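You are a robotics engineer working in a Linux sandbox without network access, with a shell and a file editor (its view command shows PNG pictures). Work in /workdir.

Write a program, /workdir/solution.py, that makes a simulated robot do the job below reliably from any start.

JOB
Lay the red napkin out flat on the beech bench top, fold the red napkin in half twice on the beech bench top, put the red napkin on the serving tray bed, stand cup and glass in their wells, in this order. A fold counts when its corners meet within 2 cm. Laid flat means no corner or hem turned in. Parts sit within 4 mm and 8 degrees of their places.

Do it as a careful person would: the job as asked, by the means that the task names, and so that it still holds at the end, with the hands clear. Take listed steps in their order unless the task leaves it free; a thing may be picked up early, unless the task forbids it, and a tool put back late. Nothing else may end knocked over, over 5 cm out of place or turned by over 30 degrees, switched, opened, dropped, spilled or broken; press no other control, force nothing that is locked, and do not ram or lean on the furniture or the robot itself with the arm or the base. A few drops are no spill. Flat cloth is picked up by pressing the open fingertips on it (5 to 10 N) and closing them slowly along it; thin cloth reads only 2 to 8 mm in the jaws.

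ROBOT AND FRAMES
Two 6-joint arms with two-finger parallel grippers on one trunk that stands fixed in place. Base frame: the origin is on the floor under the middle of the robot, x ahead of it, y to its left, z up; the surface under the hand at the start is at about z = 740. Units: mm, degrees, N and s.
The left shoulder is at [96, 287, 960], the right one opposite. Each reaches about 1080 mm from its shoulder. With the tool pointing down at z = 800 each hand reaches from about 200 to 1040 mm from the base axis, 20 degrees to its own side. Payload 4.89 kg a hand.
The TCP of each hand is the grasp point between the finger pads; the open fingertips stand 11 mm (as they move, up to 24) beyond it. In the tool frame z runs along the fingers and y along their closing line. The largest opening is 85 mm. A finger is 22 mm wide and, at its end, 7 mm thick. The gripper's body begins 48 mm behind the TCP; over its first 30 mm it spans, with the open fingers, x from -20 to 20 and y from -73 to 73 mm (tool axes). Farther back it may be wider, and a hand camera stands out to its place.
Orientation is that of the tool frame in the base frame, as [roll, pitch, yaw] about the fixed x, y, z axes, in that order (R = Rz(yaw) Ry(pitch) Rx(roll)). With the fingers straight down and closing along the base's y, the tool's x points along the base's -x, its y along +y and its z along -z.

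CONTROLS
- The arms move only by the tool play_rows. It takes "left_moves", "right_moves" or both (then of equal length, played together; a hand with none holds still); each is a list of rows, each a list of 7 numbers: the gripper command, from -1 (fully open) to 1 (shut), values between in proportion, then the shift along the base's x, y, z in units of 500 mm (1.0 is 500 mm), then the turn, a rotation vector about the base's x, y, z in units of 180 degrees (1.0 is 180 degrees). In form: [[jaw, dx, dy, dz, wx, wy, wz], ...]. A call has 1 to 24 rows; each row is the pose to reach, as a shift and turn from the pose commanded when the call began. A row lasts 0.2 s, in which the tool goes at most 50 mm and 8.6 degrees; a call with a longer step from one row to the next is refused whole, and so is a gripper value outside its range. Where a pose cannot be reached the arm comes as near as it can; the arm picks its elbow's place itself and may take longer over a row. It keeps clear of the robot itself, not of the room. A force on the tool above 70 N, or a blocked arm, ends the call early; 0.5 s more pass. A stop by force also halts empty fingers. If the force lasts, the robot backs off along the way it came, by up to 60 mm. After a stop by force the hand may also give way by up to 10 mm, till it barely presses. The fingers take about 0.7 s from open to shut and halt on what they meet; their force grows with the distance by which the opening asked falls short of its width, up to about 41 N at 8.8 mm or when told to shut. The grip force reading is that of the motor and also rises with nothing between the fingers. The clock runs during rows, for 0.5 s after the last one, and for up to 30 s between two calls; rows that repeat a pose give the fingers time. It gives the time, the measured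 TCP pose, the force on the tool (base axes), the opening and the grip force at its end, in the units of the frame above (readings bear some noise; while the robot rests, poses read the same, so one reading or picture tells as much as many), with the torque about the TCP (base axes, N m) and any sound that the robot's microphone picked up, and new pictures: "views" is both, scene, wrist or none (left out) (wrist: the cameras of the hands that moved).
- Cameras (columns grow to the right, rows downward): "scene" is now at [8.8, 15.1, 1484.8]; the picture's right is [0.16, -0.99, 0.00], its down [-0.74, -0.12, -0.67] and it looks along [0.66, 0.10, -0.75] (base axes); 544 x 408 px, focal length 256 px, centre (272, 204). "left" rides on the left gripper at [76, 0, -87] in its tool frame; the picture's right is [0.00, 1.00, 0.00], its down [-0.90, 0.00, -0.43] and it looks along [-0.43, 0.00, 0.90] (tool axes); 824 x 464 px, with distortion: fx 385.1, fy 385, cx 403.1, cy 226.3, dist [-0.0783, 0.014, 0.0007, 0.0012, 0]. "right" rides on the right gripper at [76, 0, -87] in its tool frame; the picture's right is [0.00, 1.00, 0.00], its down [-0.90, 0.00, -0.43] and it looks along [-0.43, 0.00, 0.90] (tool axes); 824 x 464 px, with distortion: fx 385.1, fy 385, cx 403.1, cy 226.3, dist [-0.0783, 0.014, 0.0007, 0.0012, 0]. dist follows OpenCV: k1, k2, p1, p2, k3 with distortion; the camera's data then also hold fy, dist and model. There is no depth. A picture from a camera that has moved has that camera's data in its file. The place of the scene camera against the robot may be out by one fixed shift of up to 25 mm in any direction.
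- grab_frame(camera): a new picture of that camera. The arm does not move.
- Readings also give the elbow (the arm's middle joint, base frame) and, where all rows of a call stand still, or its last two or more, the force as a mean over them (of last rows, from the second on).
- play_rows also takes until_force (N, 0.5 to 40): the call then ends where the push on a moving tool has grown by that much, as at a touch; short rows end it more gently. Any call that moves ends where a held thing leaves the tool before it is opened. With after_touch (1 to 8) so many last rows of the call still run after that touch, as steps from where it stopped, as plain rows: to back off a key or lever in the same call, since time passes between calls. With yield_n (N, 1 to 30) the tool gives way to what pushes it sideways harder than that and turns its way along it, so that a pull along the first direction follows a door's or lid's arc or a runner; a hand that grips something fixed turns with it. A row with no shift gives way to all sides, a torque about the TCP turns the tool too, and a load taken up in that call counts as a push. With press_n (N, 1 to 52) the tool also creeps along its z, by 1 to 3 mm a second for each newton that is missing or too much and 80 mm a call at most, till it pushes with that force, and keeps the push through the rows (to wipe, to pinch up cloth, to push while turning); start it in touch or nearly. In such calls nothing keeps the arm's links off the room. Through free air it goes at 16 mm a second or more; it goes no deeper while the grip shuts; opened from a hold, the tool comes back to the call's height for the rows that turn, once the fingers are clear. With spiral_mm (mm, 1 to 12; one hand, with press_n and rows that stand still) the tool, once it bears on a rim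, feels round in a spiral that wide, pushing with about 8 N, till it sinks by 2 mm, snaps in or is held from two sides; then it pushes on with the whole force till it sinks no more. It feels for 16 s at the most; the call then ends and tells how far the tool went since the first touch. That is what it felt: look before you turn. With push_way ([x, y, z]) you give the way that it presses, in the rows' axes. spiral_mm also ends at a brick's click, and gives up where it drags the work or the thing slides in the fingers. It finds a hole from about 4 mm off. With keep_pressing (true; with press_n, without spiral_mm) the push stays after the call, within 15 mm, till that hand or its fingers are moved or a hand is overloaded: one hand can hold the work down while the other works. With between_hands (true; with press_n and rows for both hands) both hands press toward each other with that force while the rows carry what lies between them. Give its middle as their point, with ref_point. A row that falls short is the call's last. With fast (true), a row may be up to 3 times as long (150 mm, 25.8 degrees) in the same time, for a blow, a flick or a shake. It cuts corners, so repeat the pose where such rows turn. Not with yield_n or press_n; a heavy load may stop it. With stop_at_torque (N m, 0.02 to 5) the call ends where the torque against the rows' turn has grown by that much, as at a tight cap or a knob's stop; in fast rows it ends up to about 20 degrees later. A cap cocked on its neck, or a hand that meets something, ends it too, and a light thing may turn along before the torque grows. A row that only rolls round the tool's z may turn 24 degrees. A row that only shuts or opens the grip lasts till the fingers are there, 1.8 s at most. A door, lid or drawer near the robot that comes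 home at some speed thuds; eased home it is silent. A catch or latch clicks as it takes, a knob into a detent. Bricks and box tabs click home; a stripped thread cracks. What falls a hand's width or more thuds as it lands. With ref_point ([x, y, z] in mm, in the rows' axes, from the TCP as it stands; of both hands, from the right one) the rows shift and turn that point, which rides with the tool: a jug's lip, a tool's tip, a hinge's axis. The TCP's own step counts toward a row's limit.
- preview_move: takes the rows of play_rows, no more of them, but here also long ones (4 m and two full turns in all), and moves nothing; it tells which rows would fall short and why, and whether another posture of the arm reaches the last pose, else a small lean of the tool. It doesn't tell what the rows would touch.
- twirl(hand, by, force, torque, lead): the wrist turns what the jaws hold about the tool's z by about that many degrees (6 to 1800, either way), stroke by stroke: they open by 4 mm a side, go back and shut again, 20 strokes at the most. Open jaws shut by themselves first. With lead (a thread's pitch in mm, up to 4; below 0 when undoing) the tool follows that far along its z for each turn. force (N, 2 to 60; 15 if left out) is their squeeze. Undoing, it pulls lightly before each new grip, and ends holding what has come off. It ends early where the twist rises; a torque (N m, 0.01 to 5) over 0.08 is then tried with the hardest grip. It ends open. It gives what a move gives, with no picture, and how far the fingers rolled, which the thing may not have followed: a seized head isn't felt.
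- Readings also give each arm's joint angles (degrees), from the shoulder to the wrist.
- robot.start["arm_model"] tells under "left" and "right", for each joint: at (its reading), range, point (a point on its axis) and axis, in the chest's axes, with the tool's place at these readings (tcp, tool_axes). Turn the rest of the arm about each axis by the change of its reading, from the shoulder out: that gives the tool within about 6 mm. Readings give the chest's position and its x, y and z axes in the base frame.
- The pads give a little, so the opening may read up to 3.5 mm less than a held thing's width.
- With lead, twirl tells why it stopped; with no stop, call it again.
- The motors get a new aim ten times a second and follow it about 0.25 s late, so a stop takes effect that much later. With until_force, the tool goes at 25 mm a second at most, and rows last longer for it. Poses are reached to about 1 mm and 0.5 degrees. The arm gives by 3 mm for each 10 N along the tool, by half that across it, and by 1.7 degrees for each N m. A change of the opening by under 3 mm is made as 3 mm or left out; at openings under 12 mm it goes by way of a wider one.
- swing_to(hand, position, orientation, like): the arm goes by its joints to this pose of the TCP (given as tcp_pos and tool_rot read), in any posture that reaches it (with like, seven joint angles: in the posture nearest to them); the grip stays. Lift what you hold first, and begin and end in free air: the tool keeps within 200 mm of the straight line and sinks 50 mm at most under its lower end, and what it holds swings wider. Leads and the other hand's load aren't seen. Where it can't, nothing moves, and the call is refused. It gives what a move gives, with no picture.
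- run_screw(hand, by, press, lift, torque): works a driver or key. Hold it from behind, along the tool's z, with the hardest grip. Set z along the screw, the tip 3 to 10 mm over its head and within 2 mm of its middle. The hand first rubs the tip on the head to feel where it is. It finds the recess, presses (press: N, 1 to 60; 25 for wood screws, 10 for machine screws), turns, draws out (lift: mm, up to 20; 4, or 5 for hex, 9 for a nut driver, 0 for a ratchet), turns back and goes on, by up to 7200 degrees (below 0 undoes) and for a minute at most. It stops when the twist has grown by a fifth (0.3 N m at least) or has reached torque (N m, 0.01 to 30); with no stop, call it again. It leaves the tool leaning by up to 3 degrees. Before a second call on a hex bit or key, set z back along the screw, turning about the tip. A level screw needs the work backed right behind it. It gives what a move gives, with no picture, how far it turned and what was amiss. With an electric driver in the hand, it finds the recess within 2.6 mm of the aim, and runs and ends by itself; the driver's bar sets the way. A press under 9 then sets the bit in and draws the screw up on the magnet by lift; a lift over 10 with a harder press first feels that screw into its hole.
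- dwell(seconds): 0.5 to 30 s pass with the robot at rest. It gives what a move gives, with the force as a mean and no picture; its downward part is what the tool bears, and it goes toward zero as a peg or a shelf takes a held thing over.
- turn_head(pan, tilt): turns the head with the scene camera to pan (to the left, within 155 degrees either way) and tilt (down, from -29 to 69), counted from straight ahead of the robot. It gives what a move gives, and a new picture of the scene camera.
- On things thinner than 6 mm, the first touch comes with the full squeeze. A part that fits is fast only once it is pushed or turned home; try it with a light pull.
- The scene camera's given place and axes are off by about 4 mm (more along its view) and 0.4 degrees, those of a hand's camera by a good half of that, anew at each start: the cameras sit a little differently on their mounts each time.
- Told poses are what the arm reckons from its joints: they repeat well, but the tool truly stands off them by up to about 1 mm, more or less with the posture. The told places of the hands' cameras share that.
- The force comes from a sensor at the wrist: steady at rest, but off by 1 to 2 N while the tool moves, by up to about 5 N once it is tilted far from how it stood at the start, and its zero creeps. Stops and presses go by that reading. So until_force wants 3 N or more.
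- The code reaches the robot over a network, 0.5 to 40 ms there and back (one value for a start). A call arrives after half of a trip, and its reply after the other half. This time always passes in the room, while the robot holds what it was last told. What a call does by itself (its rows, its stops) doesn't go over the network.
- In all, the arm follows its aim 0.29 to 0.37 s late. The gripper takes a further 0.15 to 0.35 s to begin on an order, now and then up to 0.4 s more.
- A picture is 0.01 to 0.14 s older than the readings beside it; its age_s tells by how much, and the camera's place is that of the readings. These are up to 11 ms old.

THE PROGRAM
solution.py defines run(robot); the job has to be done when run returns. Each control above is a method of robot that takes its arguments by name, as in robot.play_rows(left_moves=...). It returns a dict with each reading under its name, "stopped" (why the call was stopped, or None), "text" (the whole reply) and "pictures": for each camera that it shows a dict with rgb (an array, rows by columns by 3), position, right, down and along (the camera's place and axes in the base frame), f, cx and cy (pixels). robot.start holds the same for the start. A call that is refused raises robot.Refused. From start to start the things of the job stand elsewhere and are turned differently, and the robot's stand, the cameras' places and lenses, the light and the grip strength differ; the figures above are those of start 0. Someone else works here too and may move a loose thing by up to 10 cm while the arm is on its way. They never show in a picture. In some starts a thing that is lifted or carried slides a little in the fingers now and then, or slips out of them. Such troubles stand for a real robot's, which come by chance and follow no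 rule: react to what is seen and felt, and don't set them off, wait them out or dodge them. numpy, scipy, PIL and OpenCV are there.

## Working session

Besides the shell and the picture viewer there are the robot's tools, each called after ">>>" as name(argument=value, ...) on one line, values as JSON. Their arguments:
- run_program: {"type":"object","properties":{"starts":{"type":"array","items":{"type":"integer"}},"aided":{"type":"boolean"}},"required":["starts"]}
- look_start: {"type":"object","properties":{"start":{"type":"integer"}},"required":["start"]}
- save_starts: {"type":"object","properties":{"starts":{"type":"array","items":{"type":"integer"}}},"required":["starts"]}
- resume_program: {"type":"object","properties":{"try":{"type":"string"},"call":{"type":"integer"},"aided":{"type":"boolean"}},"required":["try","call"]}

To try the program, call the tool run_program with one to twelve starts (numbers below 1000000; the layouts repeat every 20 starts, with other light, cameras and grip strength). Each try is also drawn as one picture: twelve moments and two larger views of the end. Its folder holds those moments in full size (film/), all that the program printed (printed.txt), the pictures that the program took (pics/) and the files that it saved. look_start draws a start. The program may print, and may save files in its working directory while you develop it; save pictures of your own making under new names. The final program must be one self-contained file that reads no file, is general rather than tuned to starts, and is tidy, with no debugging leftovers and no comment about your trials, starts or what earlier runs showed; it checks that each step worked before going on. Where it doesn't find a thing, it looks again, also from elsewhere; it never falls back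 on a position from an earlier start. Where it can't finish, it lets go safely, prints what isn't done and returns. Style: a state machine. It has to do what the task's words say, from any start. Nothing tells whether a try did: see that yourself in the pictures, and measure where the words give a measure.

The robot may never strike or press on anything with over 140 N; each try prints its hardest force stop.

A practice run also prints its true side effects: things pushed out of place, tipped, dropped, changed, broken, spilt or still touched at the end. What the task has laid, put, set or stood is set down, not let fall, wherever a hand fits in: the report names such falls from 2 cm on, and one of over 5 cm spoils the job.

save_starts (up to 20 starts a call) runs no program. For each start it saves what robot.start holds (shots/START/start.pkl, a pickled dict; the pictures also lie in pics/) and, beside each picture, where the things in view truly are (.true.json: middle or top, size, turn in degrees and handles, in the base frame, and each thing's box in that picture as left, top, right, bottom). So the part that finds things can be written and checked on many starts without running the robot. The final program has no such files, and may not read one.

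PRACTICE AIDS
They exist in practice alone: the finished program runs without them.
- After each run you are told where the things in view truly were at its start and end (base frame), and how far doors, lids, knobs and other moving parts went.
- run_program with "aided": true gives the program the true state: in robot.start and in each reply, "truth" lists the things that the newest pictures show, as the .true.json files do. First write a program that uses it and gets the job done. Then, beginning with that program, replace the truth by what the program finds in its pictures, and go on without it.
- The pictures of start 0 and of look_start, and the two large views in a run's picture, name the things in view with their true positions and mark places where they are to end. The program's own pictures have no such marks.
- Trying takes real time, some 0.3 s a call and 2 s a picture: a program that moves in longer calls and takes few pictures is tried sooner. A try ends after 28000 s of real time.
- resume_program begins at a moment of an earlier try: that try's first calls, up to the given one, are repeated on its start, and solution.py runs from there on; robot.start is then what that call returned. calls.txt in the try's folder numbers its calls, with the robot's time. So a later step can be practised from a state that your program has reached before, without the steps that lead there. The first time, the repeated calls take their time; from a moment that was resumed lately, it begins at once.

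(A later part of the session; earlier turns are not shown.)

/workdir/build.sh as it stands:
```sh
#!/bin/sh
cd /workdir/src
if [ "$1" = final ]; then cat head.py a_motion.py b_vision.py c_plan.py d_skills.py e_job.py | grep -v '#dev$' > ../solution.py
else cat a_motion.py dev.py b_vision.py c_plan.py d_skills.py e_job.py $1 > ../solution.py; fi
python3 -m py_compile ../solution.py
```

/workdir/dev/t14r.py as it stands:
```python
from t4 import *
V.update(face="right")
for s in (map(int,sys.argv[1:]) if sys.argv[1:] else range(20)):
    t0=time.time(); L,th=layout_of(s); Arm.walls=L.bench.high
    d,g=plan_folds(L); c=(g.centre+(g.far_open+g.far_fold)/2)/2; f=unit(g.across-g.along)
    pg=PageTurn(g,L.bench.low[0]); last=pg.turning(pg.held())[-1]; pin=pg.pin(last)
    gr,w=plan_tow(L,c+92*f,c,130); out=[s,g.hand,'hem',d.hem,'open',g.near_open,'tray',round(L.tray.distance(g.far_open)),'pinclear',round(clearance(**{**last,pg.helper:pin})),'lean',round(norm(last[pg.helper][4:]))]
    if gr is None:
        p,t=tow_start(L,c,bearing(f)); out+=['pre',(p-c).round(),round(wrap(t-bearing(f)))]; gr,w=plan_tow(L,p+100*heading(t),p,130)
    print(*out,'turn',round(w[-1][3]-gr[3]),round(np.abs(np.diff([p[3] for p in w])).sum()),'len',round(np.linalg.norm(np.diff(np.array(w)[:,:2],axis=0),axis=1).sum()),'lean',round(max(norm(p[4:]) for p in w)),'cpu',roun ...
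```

```bash
cd /workdir; cat src/e_job.py
```

```text
# ------------------------------------------------------------------ the state machine

class Job(Worker):
    """Each state is a method that does one step and returns the next state."""
    MOST_SETBACKS, MOST_STEPS, MOST_SECONDS = 14, 120, 2400

    def __init__(self, robot):
        super().__init__(robot)
        self.calibrated = set()
        self.surveys = self.picks = self.relays = self.mends = self.folds = self.nudges = 0
        self.swept = self.napkin_served = False
        self.cloth = self.quad = self.strip = self.strip_goal = self.open_corner = None
        self.closed_corner = heading(0)

    def run(self, state):
        setbacks = 0
        for _ in range(self.MOST_STEPS):
            log('==', state.__name__, self.hands.reading['time_s'])  #dev
            if state.__name__ == V.get('stop') or self.hands.reading['time_s'] > V.get('limit', 2000) or setbacks > V.get('setbacks', 99): break  #dev
            try:
                state = state()
            except Setback as setback:
                print(f"{state.__name__}: {setback}")
                log('SETBACK', setback)  #dev
                setbacks += 1
                if isinstance(setback, Missed) and self.misses < 3:
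                    state = state if any(self.hands.holding.values()) else self.look_at_napkin
                else:
                    state = self.recover
            if state is None or setbacks > self.MOST_SETBACKS or self.hands.reading["time_s"] > self.MOST_SECONDS:
                break
        self.finish()

    def finish(self):
        try:
            self.let_go()
            self.hands.travel(Hands.REST)
        except Setback as setback:
            print(f"finish: {setback}")
        undone = [what for what, done in (
            ("fold the napkin twice", self.folds == 2), ("put the napkin on the tray", self.napkin_served),
            ("stand the cup in its well", self.cup.served), ("stand the glass in its well", self.glass.served))
            if not done]
        print("Not done: " + "; ".join(undone) if undone else "Done.")

    def recover(self):
        if "napkin" in self.hands.holding.values() and self.folds < 2:
            self.folds = 0
        self.misses = 0
        self.let_go()
        return self.survey

    def survey(self):
        """Looks over the whole bench with both hands, each time from other places, and finds everything on it."""
        hands, pictures = self.hands, []
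        ahead, *sides = ((0, 450, -170), (30, 350, -230), (-20, 410, -100))[self.surveys % 3]
        self.surveys += 1
        for x, back in ((510 + ahead, 25), (630 + ahead, 0)):
            hands.travel({h: looking_down((x, y), 480, 0, back) for h, y in zip(HANDS, sides)})
            pictures += [hands.picture(h) for h in HANDS]
        bench = self.layout.bench if self.layout else Bench(pictures)
        Arm.walls = bench.high
        self.layout = Layout(bench, Tray.find(pictures, bench), (self.cup, self.glass))
        self.cloth = Cloth(pictures, bench, bench.grid(3.0))
        self.napkin_xy = self.cloth.centre
        grid = bench.grid(1.5)
        points = grid.points()
        allowed = ((bench.depth(points) > 15) * (self.cloth.grid.sample(np.float32(self.cloth.mask), points) < 0.5)
                   * np.where(self.layout.tray.distance(points) < 0, 0.7, 1.0))
        for vessel in (self.cup, self.glass):
            if vessel.xy is None:
                vessel.xy = vessel.search(pictures, grid, allowed)
                if vessel.xy is None:
                    raise Setback(f"the {vessel.name} was not found")
                vessel.parked = False
                vessel.floor = 0.0 if self.layout.tray.distance(vessel.xy) > 0 else 10.0
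            allowed *= np.linalg.norm(points - vessel.xy, axis=-1) > 45
        log('layout', bench.low, bench.high, self.layout.tray.centre, self.layout.tray.yaw, self.cup.xy, self.glass.xy, self.napkin_xy, self.layout.workplace())  #dev
        return self.prepare

    def prepare(self):
        """Calibrates each hand's camera once, and then goes on with whatever is still to do."""
        glass = self.glass
        recall(self)  #dev
        if "left" not in self.calibrated:
            try:
                self.locate_tray()
            except Setback:
                self.layout.tray = Tray(self.layout.tray.centre, self.layout.tray.yaw + 180)
                self.locate_tray()
            self.calibrate("left", self.layout.tray.at(glass.well), Tray.HEIGHT, glass.trace_well)
            self.calibrated.add("left")
        if "right" not in self.calibrated:
            near, glass.xy = glass.xy, None
            glass.xy = self.calibrate("right", near, glass.height, glass.trace)
            self.calibrated.add("right")
            remember(self)  #dev
        if self.napkin_served:
            return self.serve_vessel
        return self.clear_workplace

    def clear_workplace(self):
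        """Stands the cup and the glass aside, where the left hand can fetch them later."""
        layout = self.layout
        self.page = PageTurn(plan_folds(Layout(layout.bench, layout.tray, ()))[1], layout.bench.low[0])
        in_the_way = [v for v in layout.vessels if not v.parked and (
            v.floor > 0 or norm(v.xy - layout.workplace()) < 480 or self.page.room(v.xy, v.height) < 55)]
        for vessel in sorted(in_the_way, key=lambda v: norm(v.xy - Arm.base_of("left")[:2])):
            self.locate(vessel)
            for hand in HANDS:
                way = self.parking_way(hand, vessel, self.cloth)
                if way is not None:
                    self.move_vessel(hand, vessel, way, 0.0)
                    vessel.parked = hand == "left"
                    return self.clear_workplace
        if in_the_way:
            raise Setback("no way to stand the cup and the glass aside")
        return self.look_at_napkin

    def look_at_napkin(self):
        if self.folds == 2 and self.layout.tray.distance(self.napkin_xy) < -40:
            return self.check_served
        return (self.inspect, self.check_first_fold, self.check_second_fold)[self.folds]

    # --- laying the napkin flat

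    def inspect(self):
        """Decides from the napkin's outline whether it lies flat, and else how to get it so."""
        self.folds = 0
        self.cloth = self.see_napkin()
        quad = self.quad = Quad(self.cloth)
        share, shortest, bluntest = quad.area / NAPKIN ** 2, quad.sides.min(), quad.bluntness.max()
        log('quad share', round(share, 3), 'sides', quad.sides, 'diag', quad.diagonals, 'blunt', quad.bluntness, 'dents', quad.dents, 'corners', quad.corners.round().tolist())  #dev
        truth(self.hands, 'inspected')  #dev
        swept, self.swept = self.swept, False
        if share > 0.95 and quad.dents.max() < 26 and self.layout.room(quad.corners).min() > -3:
            slack = min(self.mends, 4)
            if not swept and share > 0.968 - 0.003 * slack:
                return self.smooth_corners
            if share > 0.978 - 0.003 * slack and shortest > NAPKIN - 19 - 3 * slack and bluntest < 12.5 + slack:
                return self.first_fold
            self.mends += 1
        if share > 0.55 and self.relays < 6:
            return self.relay
        self.relays = 0
        return self.open_heap

    def open_heap(self):
        """Lifts the heap by the ends of one of its sides, first that with a loose flap, and lays it down."""
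        cloth, tips = self.cloth, self.quad.tips
        flap = cloth.flap() if self.picks == 0 else None
        a, b = flap or max(zip(tips, np.roll(tips, -1, 0)), key=lambda ends: (
            min(norm(ends[0] - ends[1]), 330) - 100 * unit(np.mean(ends, axis=0) - cloth.centre) @ self.laid_toward))
        if norm(b - a) < (175 if flap else 205):
            return self.draw_out
        along = unit(b - a)
        inward = left_of(along) * np.sign(left_of(along) @ (cloth.centre - a))
        points = [cloth.border(end + way * 24 * along, inward) + 13 * inward for end, way in ((a, 1), (b, -1))]
        if flap:
            points[0] = a - 18 * cloth.outward(a)
        upright = [grips for grips in pairs_of_grips(*points) if max(norm(p[4:]) for p in grips.values()) < 9]
        grips, plan = self.plan_pair(upright[:4], lambda grips: FROM_A_HEAP.plan(
            self.layout, grips, grips, [bearing(inward), bearing(-inward)], [0, 180]))
        if plan is None:
            shift, turn = self.layout.workplace() - cloth.centre, wrap(90 - bearing(along), 180)
            if norm(shift) < 40 and abs(turn) < 20:
                return self.draw_out
            self.slide(cloth.centre + 30 * unit(shift), shift, turn, self.layout.level(cloth.centre), cloth)
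            return self.inspect
        log('heap ends', a, b, plan.centre, bearing(plan.forward), bearing(-inward))  #dev
        self.pinch(grips, 42, expected=cloth)
        self.picks += 1
        self.lay(plan, taut=NAPKIN - 15 if flap else None)
        self.release(HANDS, 46)
        return self.inspect

    def draw_out(self):
        """Lifts a small heap with one hand, a folded one by its open corner, and lays it down at full length."""
        cloth = self.cloth
        self.picks += 1
        for _ in range(8):
            tip = cloth.outline[np.argmin(cloth.outline @ self.closed_corner)]
            outward = cloth.outward(tip)
            spot = tip - 30 * outward
            self.closed_corner = turned(self.closed_corner, 135)
            for h, grip in self.single_grips(spot, left_of(outward)) * int(self.layout.is_even(spot)):
                start = {**Hands.REST, h: at_height(grip, HOVER)}
                plan = FROM_A_TIP.plan(self.layout, {h: grip}, start, None, [90, -90])
                if plan and self.hands.route(start) is not None:
                    self.hands.travel(start)
                    self.pinch({h: grip}, 40, expected=cloth)
                    self.lay(plan)
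                    self.release([h], 46)
                    self.laid_toward = np.zeros(2)
                    return self.inspect
        raise Setback("no way to lift the napkin")

    def relay(self):
        """Takes the best hem, rather the one that trailed last, and lays the napkin down afresh, the same side up."""
        quad = self.quad
        flaws = quad.bluntness + np.roll(quad.bluntness, -1) + quad.dents / 2 + np.abs(quad.sides - NAPKIN) / 3
        flaws -= [20 * left_of(quad.along(k)) @ self.laid_toward for k in range(4)]

        def near_hem_in_reach(centre, forward):
            inward = heading(wrap(bearing(forward), 90))
            options = pairs_of_grips(*[centre - 175 * inward + way * 135 * left_of(inward) for way in (1, -1)])
            return bool(options) and max(norm(p[4:]) for p in options[0].values()) < 9

        for k in np.argsort(flaws):
            options = hem_grips(quad, k, np.roll(np.maximum(quad.bluntness - 4, 0), -k))
            grips, plan = self.plan_pair(options, lambda grips: FROM_A_HEM.plan(
                self.layout, grips, grips, [bearing(quad.along(k)) - 90], [0, 180], near_hem_in_reach))
            if plan:
                log('relay side', k, flaws, plan.centre, bearing(plan.forward))  #dev
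                self.pinch(grips, 40, expected=self.cloth)
                self.relays += 1
                self.lay(plan, taut=norm(grips["left"][:2] - grips["right"][:2]) + NAPKIN + 2 - quad.sides[k])
                self.release(HANDS, 40)
                return self.inspect
        return self.open_heap

    def smooth_corners(self):
        self.swept = True
        for corner in self.quad.corners:
            self.sweep(corner, unit(corner - self.quad.centre))
        return self.inspect

    # --- folding

    def first_fold(self):
        """Lifts the napkin by the middles of two sides and lays it down double."""
        hands = self.hands
        doubling, self.strip_goal = plan_folds(self.layout)
        grips, feasible = self.plan_pair(middle_grips(self.quad), doubling.is_feasible)
        if not feasible:
            return self.relay
        log('F1 plan', doubling.hem, self.strip_goal.hand, self.strip_goal.near_open, grips)  #dev
        truth(hands, 'flat')  #dev
        self.pinch(grips, 40, expected=self.cloth)
        truth(hands, 'pinch1')  #dev
        hands.move(ways_through(doubling.lifting(grips)), step=35.0)
        self.check_cloth_held()
        self.stretch(NAPKIN + 2 - 2 * 14)
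        truth(hands, 'hang')  #dev
        self.napkin_xy, self.laid_toward = doubling.hem + (NAPKIN / 4, 0), heading(0)
        drawing = doubling.drawing(hands.poses())
        hands.move(ways_through(drawing[:1]), step=30.0)
        hands.move(ways_through(drawing[1:]), step=20.0)
        self.check_cloth_held()
        self.release(HANDS, 30)
        self.folds, self.nudges, self.strip = 1, 0, self.strip_goal
        return self.check_first_fold

    def check_first_fold(self):
        """Layers that are out of line make the strip longer or wider. A good one goes to the bench's edge."""
        edge = self.layout.bench.low[0]
        self.cloth = self.see_napkin(height=380.0, cell=1.0)
        quad = Quad(self.cloth)
        strip = self.strip = Strip.seen(self.strip_goal.hand, quad, edge, self.strip)
        self.page = PageTurn(strip, edge)
        log('fold1 lengths', strip.lengths, 'widths', strip.widths, 'skew', round(strip.skew, 1), 'share', round(quad.area / NAPKIN ** 2, 3), 'blunt', quad.bluntness, 'dents', quad.dents, 'corners', strip.corners.round().tolist(), 'overhang', round(self.page.overhang), 'slant', round(bearing(strip.along)))  #dev
        truth(self.hands, 'FOLD1')  #dev
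        slack = 6 * (self.nudges > 0)
        if (np.abs(strip.lengths - NAPKIN - 12).max() > 15 + slack or abs(strip.skew) > 14 + slack
                or np.abs(strip.widths - NAPKIN / 2 - 4).max() > 11 + slack or self.nudges > 4):
            print("check_first_fold: the corners do not meet")
            return self.inspect
        if self.page.is_feasible():
            return self.take_corner
        self.nudges += 1
        self.push(strip.sliding(self.strip_goal)[0], 76.0, 14.0, expected=self.cloth)
        self.napkin_xy = self.strip_goal.centre
        return self.check_first_fold

    def take_corner(self):
        """Slips one finger under the corner that hangs over the edge, and closes the other on it."""
        hands, page = self.hands, self.page
        hand, approach = page.hand, page.approach()
        hands.travel({hand: approach[0], page.helper: at_height(page.pinch, 100)}, gap=page.gap)
        self.confirm(page.helper, self.cloth)
        self.nudges += 1
        hands.move({hand: approach[1:2]}, short=True)
        if hands.move({hand: approach[2:]}, step=6.0, short=True, until_force=8):
            self.layout.bench.low[0] -= 4
            hands.move({hand: [shifted(hands.pose(hand), (-6, 0)), page.jaws(55, -20, page.gap), approach[0]]}, short=True)
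            raise Missed("the fingers met the bench's edge")
        hands.picture(hand)  #dev
        hands.play({hand: [page.jaws(0, *step) for step in page.CLOSING]}, {hand: [step[1] for step in page.CLOSING]})
        show(hands, 'pinched')  #dev
        if hands.gap(hand) < 1.0:
            hands.move({hand: [page.jaws(0, 5, page.gap)] * 2 + approach[1::-1]}, gap=page.gap, short=True)
            raise Missed("the fingers closed on nothing")
        hands.holding[hand] = "napkin"
        truth(hands, 'corner')  #dev
        hands.move({hand: [page.held()[hand]]}, short=True)
        return self.second_fold

    def second_fold(self):
        """Pinches the fold with the other hand and turns the near half over onto the far one."""
        hands, page = self.hands, self.page
        self.pinch({page.helper: page.pinch}, 44, force=6.0)
        truth(hands, 'both')  #dev
        stances = page.turning(hands.poses())
        hands.move(ways_through(stances[:-1]), step=25.0, short=True)
        truth(hands, 'near')  #dev
        hands.picture(page.hand)  #dev
        drift = self.drift_of(page.helper, page.strip.far_open, -page.strip.along, page.strip.across)
        last = {h: shifted(p, drift) for h, p in stances[-1].items()}
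        hands.move(ways_through([last]), step=12.0, short=True)
        truth(hands, 'down')  #dev
        show(hands, 'landed')  #dev
        self.check_cloth_held()
        pin = page.pin(last)
        self.slip_off({page.helper: last[page.helper]})
        hands.move({page.helper: [at_height(pin, 55)]}, gap=0.0, short=True)
        truth(hands, 'spine')  #dev
        hands.move({page.helper: [at_height(pin, 11)]}, step=15.0, short=True)
        hands.grip([page.helper], [0.0] * 6, press_n=3, keep_pressing=True)
        truth(hands, 'pinned')  #dev
        self.slip_off({page.hand: last[page.hand]})
        hands.travel({page.hand: Hands.REST[page.hand]})
        truth(hands, 'freed')  #dev
        self.open_corner = page.strip.far_open + drift
        tip = within_reach(page.helper, pose(self.open_corner + 13 * unit(page.strip.across - page.strip.along), 45, pin[3]))
        hands.move({page.helper: [at_height(pin, 45), tip]}, short=True)
        hands.move({page.helper: [at_height(tip, 11)]}, step=10.0, short=True)
        self.tamp(page.helper)
        self.napkin_xy = page.strip.centre + NAPKIN / 4 * page.strip.along
        self.folds, self.nudges, self.closed_corner = 2, 0, unit(page.strip.across - page.strip.along)
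        return self.check_second_fold

    def slip_off(self, poses):
        self.hands.holding.update({h: None for h in poses})
        self.hands.play({h: PageTurn.leaving(p) for h, p in poses.items()},
                        {h: [row[0] for row in PageTurn.OPENING] for h in poses})

    def drift_of(self, hand, corner, first, second):
        """How far this corner has been dragged since the napkin was last seen whole; nothing if it is hidden."""
        try:
            drift = self.see_corner(hand, corner, first, second) - self.cloth.corner(corner, first, second)
            log('  far corner', corner, self.cloth.corner(corner, first, second))  #dev
        except Setback:
            return np.zeros(2)
        log('  drift', drift)  #dev
        return drift * (norm(drift) < 25)

    def see_square(self, level):
        """Looks at the folded napkin and tells whether it is a square no larger than its layers in line make it."""
        self.cloth = self.see_napkin(height=360.0, cell=1.0, level=level + 3)
        quad = self.quad = Quad(self.cloth)
        log('fold2 sides', quad.sides, 'share', round(quad.area / NAPKIN ** 2, 3), 'blunt', quad.bluntness, 'dents', quad.dents, 'corners', quad.corners.round().tolist())  #dev
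        log('  open corner', self.open_corner, 'closed', self.closed_corner * 100)  #dev
        truth(self.hands, 'SERVED' if level else 'FOLD2')  #dev
        return np.abs(quad.sides - NAPKIN / 2).max() < V.get('tol', 35)

    def check_second_fold(self):
        if self.see_square(0.0):
            return self.serve_napkin
        print("check_second_fold: the corners do not meet")
        if V.get('once'): return None  #dev
        return self.inspect

    # --- serving

    def serve_napkin(self):
        """Draws the folded napkin onto the tray's bed by its closed corner, once that points toward the tray."""
        hands, quad = self.hands, self.quad
        self.locate_tray()
        k = int(np.argmax(quad.corners @ self.closed_corner))
        facing = unit(quad.corner(k) - quad.centre)
        spot = quad.tips[k] - 32 * facing
        grip, way = plan_tow(self.layout, spot, quad.centre, 130)
        if grip is None:
            centre, direction = tow_start(self.layout, quad.centre, bearing(facing))
            turn = wrap(direction - bearing(facing))
            log('pre-turn', centre - quad.centre, turn)  #dev
            self.slide(quad.centre, centre - quad.centre, turn, 4.0, self.cloth)
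            self.closed_corner = heading(direction)
            return self.check_second_fold
        log('tow', len(way), 'turn', round(way[-1][3] - grip[3]))  #dev
        self.take_closed_corner(grip, quad.tips[(k + 2) % 4] + 24 * facing)
        try:
            hands.move({"left": way}, step=25.0)
        finally:
            self.closed_corner = turned(facing, hands.pose("left")[3] - grip[3])
        self.check_cloth_held()
        truth(hands, 'towed')  #dev
        self.release(["left"], 56)
        self.napkin_xy = self.layout.tray.at(Tray.BED)
        return self.check_served

    def take_closed_corner(self, grip, open_corner):
        """Gathers the closed corner in the left hand, while the right one keeps the layers at the open corner in line."""
        hands, toward = self.hands, unit(grip[:2] - open_corner)
        pins = (grip_at("right", open_corner, bearing(toward) + turn, lean * toward)
                for lean in (0, 10, 20) for turn in (180, 90, -90, 0))
        above = {"left": at_height(grip, HOVER)}
        pin = next((p for p in pins if p is not None and clearance(grip, p) > Hands.ROOM + 10
                    and hands.route({**above, "right": at_height(p, HOVER)}) is not None), None)
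        log('pin', pin)  #dev
        if not V.get('hold', 1): pin = None  #dev
        hands.travel({**above, "right": Hands.REST["right"] if pin is None else at_height(pin, HOVER)}, gap=76.0)
        self.confirm("left", self.cloth)
        if pin is not None:
            hands.grip(["right"], [0.0])
            hands.move({"right": [at_height(pin, 12 + self.layout.level(pin))]}, step=20.0, short=True)
            hands.grip(["right"], [0.0] * 6, press_n=8, keep_pressing=True)
            truth(hands, 'held')  #dev
        self.pinch({"left": grip}, 76)
        truth(hands, 'towgrip')  #dev
        hands.move({"left": [at_height(shifted(grip, -5 * toward), 32)]}, step=12.0, short=True)
        truth(hands, 'towlift')  #dev
        if pin is not None:
            hands.travel({"right": Hands.REST["right"]}, gap=0.0)
        truth(hands, 'unpinned')  #dev

    def check_served(self):
        """The napkin has to lie, still folded, within the bed's rims."""
        if not self.see_square(Tray.FLOOR):
            print("check_served: the napkin has come undone")
            return self.inspect
        tray = self.layout.tray
        beyond = np.abs((self.cloth.outline - tray.at(Tray.BED)) @ tray.axes.T).max() - Tray.BED_HALF
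        off = self.cloth.centre - tray.at(Tray.BED); log('served off', off, 'along/left', np.array([off @ self.closed_corner, off @ left_of(self.closed_corner)]), 'turn', round(wrap(cv2.minAreaRect(np.float32(self.cloth.outline))[2] - tray.yaw, 90), 1), 'beyond', round(beyond))  #dev
        if beyond > 2 + 4 * self.nudges:
            self.nudges += 1
            return self.serve_napkin
        self.napkin_served = True
        return self.serve_vessel

    def serve_vessel(self):
        """Stands the cup, and then the glass, in its well."""
        vessel = next((v for v in (self.cup, self.glass) if not v.served), None)
        if vessel is None:
            return None
        if vessel.floor == 0:
            self.locate_tray()
        well = self.layout.tray.at(vessel.well)
        self.locate(vessel, ["left"])
        way = self.carry_way("left", vessel, well, self.cloth)
        if way is None:
            raise Setback(f"no way to carry the {vessel.name}")
        self.move_vessel("left", vessel, way, Tray.FLOOR)
        self.locate(vessel, ["left"])
        log('vessel off', vessel.xy - well)  #dev
        vessel.served = norm(vessel.xy - well) < 3
        return self.serve_vessel


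def run(robot):
    V.update(variant())  #dev
    job = Job(robot)
    job.run(job.survey)
```

```bash
cd /workdir; sed -i 's/abs(strip.skew) > 14 + slack/abs(strip.skew) > 18 + slack/' src/e_job.py; ./build.sh; cd dev; timeout 200 python3 t14r.py 8 11 18 2>&1 | tail -20
```

```text
8 left hem [ 355. -180.] open [ 225. -180.] tray 50 pinclear 10 lean 30 pre [0. 0.] 141 turn 67 89 len 433 lean 0 cpu 0.6
11 left hem [ 355. -100.] open [ 225. -100.] tray 48 pinclear 10 lean 30 pre [0. 0.] -152 turn -68 90 len 440 lean 0 cpu 0.8
18 left hem [ 405. -120.] open [ 275. -120.] tray 47 pinclear 10 lean 30 pre [0. 0.] -159 turn 23 70 len 391 lean 0 cpu 0.8
```

```bash
cd /workdir; cat src/c_plan.py
```

```text
# ------------------------------------------------------------------ planning

class Layout:
    """What stands where on the bench."""

    def __init__(self, bench, tray, vessels):
        self.bench, self.tray, self.vessels = bench, tray, vessels

    def room(self, xy, bare=True):
        """How far the points keep from the bench's edges, the vessels and, if bare, the tray."""
        rooms = [self.bench.depth(xy)]
        rooms += [np.linalg.norm(xy - v.xy, axis=-1) - 110 for v in self.vessels]
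        return np.min(rooms + [self.tray.distance(xy)] * bare, axis=0)

    def level(self, xy):
        return Tray.HEIGHT if self.tray.distance(np.asarray(xy[:2])) < 25 else 0.0

    def is_even(self, xy):
        """Whether fingers that pinch here keep off the tray's rims and wells."""
        on_bed = np.abs((xy[:2] - self.tray.at(Tray.BED)) @ self.tray.axes.T).max() < Tray.BED_HALF - 30
        return on_bed or self.tray.distance(xy[:2]) > 35

    def workplace(self):
        """The middle of the free square, big enough for the open napkin, that suits both hands best."""
        centres = self.bench.grid(10.0).points()
        square = Grid.around((0, 0), 210, 35).points().reshape(-1, 2) + 17.5
        cover = centres[:, :, None] + square * (NAPKIN / 385)
        room = np.minimum(self.bench.depth(cover), self.tray.distance(cover) - 20).min(-1)
        cost = np.linalg.norm(centres - (600, 0), axis=-1) + 20 * np.maximum(25 - room, 0)
        return centres[np.unravel_index(np.argmin(cost), cost.shape)]


class Lay:
    """A way to lay hanging cloth down: the hands sink while they draw it forward.

    path holds (distance forward, height), from the hanging pose on;
    the trailing edge comes to lie at the distance tail. A neat lay needs bare bench throughout
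    and keeps the grips as they are; a rough one needs it only under the trailing edge."""

    def __init__(self, path, tail, width, neat):
        self.path, self.tail, self.width, self.neat = path, tail, width, neat
        self.half = (path[-1][0] - tail) / 2

    def room(self, layout, centre, forward, span):
        lengthwise, crosswise = np.mgrid[-1:1:9j, -1:1:9j].reshape(2, -1, 1)
        half_width = np.where(lengthwise > 0.5, max(self.width, span), self.width) / 2
        points = centre + lengthwise * (self.half + 12) * forward + crosswise * half_width * left_of(forward)
        bare = points if self.neat else points[lengthwise[:, 0] < -0.4]
        return min(layout.room(points, bare=False).min(), layout.room(bare).min())

    def laying(self, grips, centre, forward, turn):
        """For each hand the poses from the hanging one to the last."""
        ways = {}
        for h, p in grips.items():
            origin = centre - (self.half + self.tail) * forward + turned(p[:2] - middle_of(grips), turn)
            ways[h] = [within_reach(h, pose(origin + s * forward, z, p[3] + turn)) for s, z in self.path]
            if not self.neat:
                for q in ways[h]:
                    q[3] = np.clip(q[3], *Arm(h, q).azimuth + np.array([-150, 150]))
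        return ways

    @staticmethod
    def lifting(grips, hanging, turn):
        """The poses that raise the cloth and carry it, with the hands' distance kept, to where it hangs."""
        count = 1 + int(abs(turn) / 15) * (len(grips) - 1)
        ways = {}
        for h, p in grips.items():
            ways[h] = [within_reach(h, at_height(p, 100))]
            first, last = ways[h][-1], hanging[h]
            arm_first, arm_last = p[:2] - middle_of(grips), last[:2] - middle_of(hanging)
            for t in np.arange(1, count + 1) / count:
                bow = turned((1 - t) * arm_first + t * turned(arm_last, -turn), t * turn)
                bow -= (1 - t) * arm_first + t * arm_last
                ways[h].append(within_reach(h, shifted(first + t * (last - first), bow)))
        return ways

    def plan(self, layout, grips, start, forwards, preferred, check=None):
        """The best free place and direction, or None. forwards are the directions in which the cloth
        may be laid as it is held now, and preferred those that are liked for it in the end."""
        options, workplace = [], layout.workplace()
        span = np.ptp([p[:2] for p in grips.values()], axis=0)
        for angle in np.arange(-180, 180, 15.0):
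            forward = heading(angle)
            turn = min((wrap(angle - now) for now in forwards), key=abs) if forwards else 0.0
            for offset in Grid.around((15, 15), 135, 30).points().reshape(-1, 2):
                room = self.room(layout, workplace + offset, forward, norm(span))
                if room > 5:
                    cost = (min(abs(wrap(angle - liked)) for liked in preferred) / 30 + norm(offset) / 100
                            + abs(turn) / 120 + max(25 - room, 0) / 25)
                    options.append([cost, workplace + offset, forward, turn])
        options = sorted(options, key=lambda option: option[0])[:250]
        for option in options:
            option.append(self.laying(grips, *option[1:]))
            option[0] += max(norm(p[4:]) for way in option[4].values() for p in way) / (8 if self.neat else 20)
        for _, centre, forward, turn, laying in sorted(options, key=lambda option: option[0]):
            if not all(Arm(h, way[k]).is_possible() for h, way in laying.items() for k in (0, -1)):
                continue
            if check and not check(centre, forward):
                continue
            lifting = self.lifting(grips, {h: way[0] for h, way in laying.items()}, turn)
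            if Hands.is_free(start, {h: lifting[h] + laying[h] for h in grips}, step=70.0):
                return LayPlan(lifting, laying, centre, forward)
        return None


LayPlan = collections.namedtuple("LayPlan", "lifting laying centre forward")

FROM_A_TIP = Lay(((0, 510), (30, 460), (430, 30), (480, 10)), tail=45, width=220, neat=False)
FROM_A_HEAP = Lay(((0, 400), (30, 345), (350, 30), (400, 10)), tail=45, width=330, neat=False)
FROM_A_HEM = Lay(((0, 365), (25, 328), (333, 30), (368, 6)), tail=35, width=355, neat=True)


def stance(grips, middle, height, turn, lean=(0.0, 0.0)):
    """The grips, turned together and as upright as the reach allows, at another place."""
    return {h: within_reach(h, pose(middle + turned(p[:2] - middle_of(grips), turn), height, p[3] + turn, lean))
            for h, p in grips.items()}


class Doubling:
    """The first fold. The napkin hangs double from the middles of two sides, before the bench's edge,
    and is drawn in over that edge, so that nothing tucks under."""
    MARGIN = 70.0

    def __init__(self, edge, y):
        self.edge, self.hem = edge, np.array([edge + self.MARGIN, y])
        self.corners = {h: self.hem + (0, SIDE[h] * NAPKIN / 2) for h in HANDS}

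    def ground(self):
        return Grid((self.edge + 20, self.hem[1] - 180), self.hem + (200, 190), 20).points()

    def lifting(self, grips):
        turn = wrap(90 - bearing(grips["left"][:2] - grips["right"][:2]))
        return [stance(grips, middle_of(grips), 100, 0), stance(grips, middle_of(grips), 215, 0),
                stance(grips, (self.edge - 30, self.hem[1]), 215, turn)]

    def drawing(self, hanging):
        return [stance(hanging, (self.edge + x, self.hem[1]), z, 0, (-lean, 0)) for x, z, lean in (
            (-30, 55, 0), (60, 40, 15), (self.MARGIN + 140, 25, 15), (self.MARGIN + 162, 9, 15))]

    def is_feasible(self, grips):
        lifting = self.lifting(grips)
        return Hands.is_free(grips, ways_through(lifting + self.drawing(lifting[-1])), step=70.0)


class Strip:
    """The doubled napkin, as the hand that is to take its near open corner has it:
    along runs from the near end to the far one, and across from the hems to the fold."""

    def __init__(self, hand, corners):
        self.hand, self.corners = hand, np.array(corners)
        self.near_open, self.near_fold, self.far_open, self.far_fold = self.corners
        self.along = unit(self.far_fold - self.near_fold + self.far_open - self.near_open)
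        self.across, self.centre = -SIDE[hand] * left_of(self.along), self.corners.mean(0)
        self.lengths = (self.corners[2:] - self.corners[:2]) @ self.along
        self.widths = (self.corners[1::2] - self.corners[::2]) @ self.across
        self.skew = (self.corners[1::2] - self.corners[::2]).mean(0) @ self.along

    @classmethod
    def planned(cls, hand, corner, direction):
        along = heading(direction) * (NAPKIN + 4)
        across = -SIDE[hand] * left_of(along) / 2
        return cls(hand, [corner, corner + across, corner + along, corner + along + across])

    @classmethod
    def seen(cls, hand, quad, edge, before):
        """The hems face the robot. A corner that hangs over the edge follows from the shape seen before."""
        first = int(np.argmax(quad.sides[:2] + quad.sides[2:]))
        across = max((-left_of(quad.along(k)) for k in (first, first + 2)), key=lambda outward: outward[0])
        along = SIDE[hand] * left_of(across)
        corners = [quad.corners[np.argmax(quad.corners @ (a * along + b * across))] for a in (-1, 1) for b in (-1, 1)]
        if corners[0][0] < edge + 15:
            turn = bearing(corners[1] - corners[3]) - bearing(before.near_fold - before.far_fold)
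            corners[0] = np.mean(corners[1:], axis=0) + turned(before.near_open - before.corners[1:].mean(0), turn)
        return cls(hand, corners)

    def sliding(self, goal):
        """The stances in which both hands press on the strip and take it to the goal, and the ground that it sweeps."""
        turn, stances, ground = wrap(bearing(goal.along) - bearing(self.along)), [], []
        border = np.linspace(self.corners, self.corners[[1, 3, 0, 2]], 12).reshape(-1, 2) - self.centre
        shift = goal.near_open + turned(self.centre - self.near_open, turn) - self.centre
        for share in np.linspace(0, 1, 9):
            centre = self.centre + share * shift
            leftward = turned(SIDE[self.hand] * self.along, share * turn)
            yaw = SIDE[self.hand] * wrap(SIDE[self.hand] * bearing(self.along) - 90) + share * turn
            stances.append({h: within_reach(h, pose(centre + SIDE[h] * 102 * leftward, 0, yaw - SIDE[h] * 90))
                            for h in HANDS})
            ground += [centre + turned(point, share * turn) for point in border]
        return stances, np.array(ground)


class PageTurn:
    """The second fold. One hand takes both layers of the corner that hangs over the bench's edge between its
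    jaws, the other pinches the fold at the same end, and they turn that half over like the page of a book."""
    SLANT, BITE = 28.0, 24.0
    OVERHANG = {"left": 60.0, "right": 51.0}    # at the left hand's end the lower layer is the shorter one
    CLOSING = ((-27, 62, 0.8), (-17, 58, 0.5), (-6, 46, 0.15), (0, 30), (3, 14), *[(5, 0)] * 4)  # height, opening, inward
    OPENING = ((12, 1, 0, 0), (22, 6, 0, 0), (30, 11, 0, 0), (30, 13, 0, 0), (30, 13, 0, 0), (30, 13, 0, 0),
               (30, 13, 38, 6), (30, 13, 63, 35), (30, 13, 68, 70))     # opening, aside, back, up
    ARC = ((0.08, 35, 0.03), (0.25, 90, 0.25), (0.48, 150, 0.5), (0.7, 105, 0.75), (0.9, 42, 0.97), (1, 0, 1))

    def __init__(self, strip, edge):
        self.strip, self.hand, self.helper = strip, strip.hand, other(strip.hand)
        self.side, self.overhang = SIDE[strip.hand], edge - strip.near_open[0]
        self.pointing, self.lean = heading(-81 * self.side), np.interp(edge, (290, 330), (38, 45))
        extra = self.OVERHANG[self.hand] - self.OVERHANG["right"]
        self.gap, self.depth, self.scoop = 66 + 1.2 * extra, 38 + 0.8 * extra, 6 + 0.8 * extra
        self.reach = (self.overhang - 18 - self.scoop - self.BITE * strip.across[0]) / max(strip.along[0], 0.5)
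        self.bite = strip.near_open + self.reach * strip.along + self.BITE * strip.across
        self.pinch = nearest_yaw(self.helper, pose(
            strip.near_fold + 18 * strip.along - 12 * strip.across, 0, bearing(strip.along)))
        self.pinch = within_reach(self.helper, self.pinch)

    def jaws(self, short, height, gap, inward=0.0):
        """The leaning hand's pose, with its lower fingertip at this height and this far short of the bite."""
        (c, s), shortening = heading(self.lean), 13 * (gap / OPEN) ** 2.4
        return pose(self.bite + (inward * self.scoop, 0) + (gap / 2 * c + shortening * s - short) * self.pointing,
                    height + gap / 2 * s - shortening * c,
                    bearing(self.pointing) - 90 * self.side, self.lean * self.pointing)

    def approach(self):
        return [self.jaws(*place, self.gap, 1) for place in ((55, 90), (55, 20), (45, -self.depth), (0, -self.depth))]

    def held(self):
        """Both hands with the cloth in their jaws, and some slack between them."""
        return {self.hand: shifted(self.jaws(0, 15, 0), 14 * self.strip.across), self.helper: self.pinch}

    def turning(self, first):
        strip, stances = self.strip, []
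        pointing = bearing(strip.across) + 15 * self.side
        corner = strip.far_open + (self.BITE + 14) * strip.across - (self.reach - 5) * strip.along
        fold = strip.far_fold - 16 * strip.along - 12 * strip.across
        last = {self.hand: pose(corner, 14, pointing + 90 * self.side, 42 * heading(pointing)),
                self.helper: within_reach(self.helper, pose(
                    fold, 14, first[self.helper][3] - 175 * self.side, -30 * strip.across))}
        for h, p in last.items():
            p[3] += np.clip(Arm(h, p).roll, -164, 164) - Arm(h, p).roll
        for share, height, turn in self.ARC:
            stances.append({h: first[h] + np.repeat([share, turn], 3) * (last[h] - first[h]) for h in HANDS})
            for p in stances[-1].values():
                p[2] = max(p[2], BENCH_Z + height)
            stances[-1][self.helper][:2] -= 15 * min(1, 8 * turn * (1 - turn)) * strip.across
        return stances

    @classmethod
    def leaving(cls, p):
        """The poses in which a leaning hand opens, its lower finger keeping its place, and then draws back."""
        pointing, (c, s) = unit(p[4:]), heading(norm(p[4:]))
        return [shifted(p, (aside * c - back) * pointing, aside * s + up) for _, aside, back, up in cls.OPENING]

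    def pin(self, last):
        """Where the helper holds the layers down, beside the other hand's jaws."""
        inward = unit(self.strip.across - 0.45 * self.strip.along)
        return within_reach(self.helper, pose(last[self.hand][:2] + 38 * inward, 0,
                                              self.pinch[3] - 140 * self.side, -26 * self.strip.across))

    def room(self, xy, height):
        """How far these points keep from where the leaning arm comes down to this height."""
        last = self.turning(self.held())[-1][self.hand]
        balls = np.vstack([np.c_[Arm(self.hand, p).spheres()] for p in self.leaving(last)])
        balls = balls[balls[:, 2] - balls[:, 3] < BENCH_Z + height + 12]
        return (cdist(np.reshape(xy, (-1, 2)), balls[:, :2]) - balls[:, 3]).min(1)

    def is_feasible(self):
        waiting = {self.hand: self.approach()[0], self.helper: at_height(self.pinch, 100)}
        stances = [{**waiting, self.hand: p} for p in self.approach()] + [self.held()] + self.turning(self.held())
        return (abs(self.overhang - self.OVERHANG[self.hand]) < 8 and abs(self.side * bearing(self.strip.along) - self.SLANT) < 11
                and all(Arm(h, p).is_possible() for h, p in waiting.items())
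                and Hands.is_free(waiting, ways_through(stances), step=70.0, test=Arm.is_reachable))


def plan_folds(layout):
    """Where to make the first fold, and where to lay the strip for the second, with most room to spare."""
    edge, options = layout.bench.low[0], []

    def room(ground):
        ground = ground.reshape(-1, 2)
        return layout.room(np.c_[np.maximum(ground[:, 0], edge + 60), ground[:, 1]]).min()

    doublings = [(room(d.ground()), d) for d in (Doubling(edge, y) for y in np.arange(-300, 201, 20.0))]
    for hand, y in itertools.product(HANDS, np.arange(-200, 201, 20.0)):
        goal = Strip.planned(hand, np.array([edge - PageTurn.OVERHANG[hand], y]), SIDE[hand] * PageTurn.SLANT)
        for spare, doubling in doublings:
            if spare > 5 and abs(doubling.hem[1] - y) < 260:
                cost = (300 * (hand != "right") + abs(y + 60 * SIDE[hand]) + abs(doubling.hem[1] - y) / 4
                        + abs(doubling.hem[1]) / 4 + 4 * max(30 - spare, 0) + 4 * max(45 - room(goal.corners), 0))
                options.append((cost, doubling, goal))
    for _, doubling, goal in sorted(options, key=lambda option: option[0]):
        stances, ground = Strip.planned(goal.hand, doubling.corners[other(goal.hand)], 90 * SIDE[goal.hand]).sliding(goal)
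        nearby = (Strip.planned(goal.hand, goal.near_open + (0, aside), bearing(goal.along) + turn)
                  for aside, turn in ((0, 0), (-18, 5), (18, -5)))
        if (room(ground) > 15 and all(PageTurn(strip, edge).is_feasible() for strip in nearby)
                and Hands.is_free(stances[0], ways_through(stances), step=70.0)):
            return doubling, goal
    raise Setback("no room for the folds")


def grip_at(hand, xy, yaw, lean=(0.0, 0.0)):
    """A pose with both fingertips on the bench, leaning along the jaws if the reach needs it; or None."""
    for swing in (0, 8, -8, 16, -16, 24, -24):
        p = nearest_yaw(hand, pose(xy, 0, yaw, lean + swing * heading(yaw)))
        if all(Arm(hand, at_height(p, z)).is_possible() for z in (0, HOVER)) and Arm(hand, p).spare_reach() > 5:
            return p
    return None


def pairs_of_grips(a, b):
    """The ways in which the hands can stand at these two points, their jaws closing across the line between;
    where they stand close, they lean apart."""
    options = []
    for (left, right), turns in itertools.product(((a, b), (b, a)), itertools.product((0, 180), repeat=2)):
        inward = unit(right - left)
        for lean in (0, 6, 11, 16):
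            grips = {"left": grip_at("left", left, bearing(inward) + turns[0], lean * inward),
                     "right": grip_at("right", right, bearing(-inward) + turns[1], -lean * inward)}
            room = clearance(*grips.values()) if all(p is not None for p in grips.values()) else 0
            if room > Hands.ROOM + 5:
                cost = (sum(norm(p[4:]) for p in grips.values()) / 8 + sum(turns) / 400
                        + (right[1] - left[1]) / 300 + max(60 - room, 0) / 60)
                options.append((cost, grips))
                break
    return [grips for _, grips in sorted(options, key=lambda option: option[0])]


def hem_grips(quad, k, extra=(0.0, 0.0)):
    """Pairs of grips on side k of the napkin, a little way in from its corners."""
    shares = ((42 + extra[0]) / quad.sides[k], 1 - (42 + extra[1]) / quad.sides[k])
    return pairs_of_grips(*[quad.on_side(k, share) + 12 * left_of(quad.along(k)) for share in shares])[:4]


def middle_grips(quad):
    """Pairs of grips at the middles of two opposite sides; first those that lie across before the robot.
    Creases leave the napkin a little askew, so the line between the grips is turned to share out that error."""
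    options = []
    for k in np.argsort([abs(quad.along(k)[1]) for k in (0, 1)]):
        skew = np.cos(np.pi * k) * (quad.diagonals[0] - quad.diagonals[1])
        share = 0.5 + V.get('slant', 3) * np.tanh(skew / 7) / NAPKIN
        options += pairs_of_grips(*[quad.on_side(side, share) + 14 * left_of(quad.along(side)) for side in (k, k + 2)])[:4]
    return options


def way_between(a, b, allowed):
    """The shortest way from a to b, straight or with one bend, all of whose points are allowed; or None."""
    bends = np.vstack([(a + b) / 2, Grid((280, -500), (1000, 900), 25).points().reshape(-1, 2)])
    shares = np.linspace(0, 1, 30)[:, None, None]
    legs = np.concatenate([a + shares * (bends - a), bends + shares * (b - bends)])
    lengths = np.linalg.norm(bends - a, axis=1) + np.linalg.norm(bends - b, axis=1)
    lengths[~allowed(legs).all(0)] = np.inf
    return legs[:, np.argmin(lengths)] if np.isfinite(lengths.min()) else None


def tow_ways(layout, grip, centre):
    """Ways for the fingers that draw the folded napkin by one corner onto the tray's bed, best first.
    The napkin follows like a trailer, so each is a curve that ends along one of the bed's diagonals."""
    reach, facing = norm(grip - centre), unit(grip - centre)
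    t = np.linspace(0, 1, 40)[:, None]
    weights = np.hstack([(1 - t) ** 3, 3 * t * (1 - t) ** 2, 3 * t * t * (1 - t), t ** 3])
    options, bed = [], layout.tray.at(Tray.BED)
    if norm(centre - bed) < 70:
        arriving = heading(bearing(facing) + wrap(layout.tray.yaw + 45 - bearing(facing), 90))
        return [(np.linspace(grip, bed + (reach + 5) * arriving, 6), np.zeros(6))]
    for angle, first, last in itertools.product((45, 135, 225, 315), (80, 160, 300), (150, 250, 400, 550)):
        arriving, behind = heading(layout.tray.yaw + angle), 0.45 * reach
        a, b = centre - behind * facing, bed - (behind + 46) * arriving
        track = np.vstack([weights @ [a, a + first * facing, b - last * arriving, b],
                           b + np.outer([20, 40], arriving)])
        steps = np.gradient(track, axis=0)
        lengths = np.linalg.norm(steps, axis=1)
        angles = np.unwrap(np.arctan2(steps[:, 1], steps[:, 0]))
        angles[0] += np.radians(wrap(bearing(facing) - np.degrees(angles[0])))
        ahead = np.c_[np.cos(angles), np.sin(angles)]
        fingers = track + (behind + reach) * ahead
        sharpest = np.max(np.abs(np.gradient(angles)) / lengths)
        room = min(layout.room(track + behind * ahead, bare=False).min() - 70,
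                   layout.room(fingers, bare=False).min())
        if room > 0 and sharpest < 1 / 25:
            options.append((lengths.sum() + 30000 * sharpest, fingers, np.degrees(angles - angles[0])))
    return [option[1:] for option in sorted(options, key=lambda option: option[0])]


def plan_tow(layout, spot, centre, most_turn):
    """The left hand's grip at this spot of the folded napkin and its way to the tray; twice None without one."""
    for (fingers, turns), side in itertools.product(tow_ways(layout, spot, centre), (0, 180)):
        grip = grip_at("left", spot, bearing(spot - centre) + side)
        if grip is not None and np.abs(np.diff(turns)).sum() < most_turn:
            way = [within_reach("left", pose(xy, 32, grip[3] + turn)) for xy, turn in zip(fingers, turns)]
            way = way[:-2] + [at_height(way[-2], 26), at_height(way[-1], 16)]
            if Hands.is_free({**Hands.REST, "left": grip}, {"left": way}):
                return grip, way
    return None, None


def tow_start(layout, centre, direction):
    """A free place near the folded napkin, and a direction for its closed corner, from which a short tow is possible."""
    options = []
    for offset, turn in itertools.product(Grid.around((25, 25), 175, 50).points().reshape(-1, 2), (0, 30, -30)):
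        place = centre + offset
        toward = bearing(layout.tray.at(Tray.BED) - place) + turn
        if layout.room(place) > 135:
            options.append((norm(offset) + abs(turn) + abs(wrap(toward - direction)) / 2, place, toward))
    for _, place, toward in sorted(options, key=lambda option: option[0])[:40]:
        if plan_tow(layout, place + 100 * heading(toward), place, 100)[0] is not None:
            return place, toward
    raise Setback("no way onto the tray")
```

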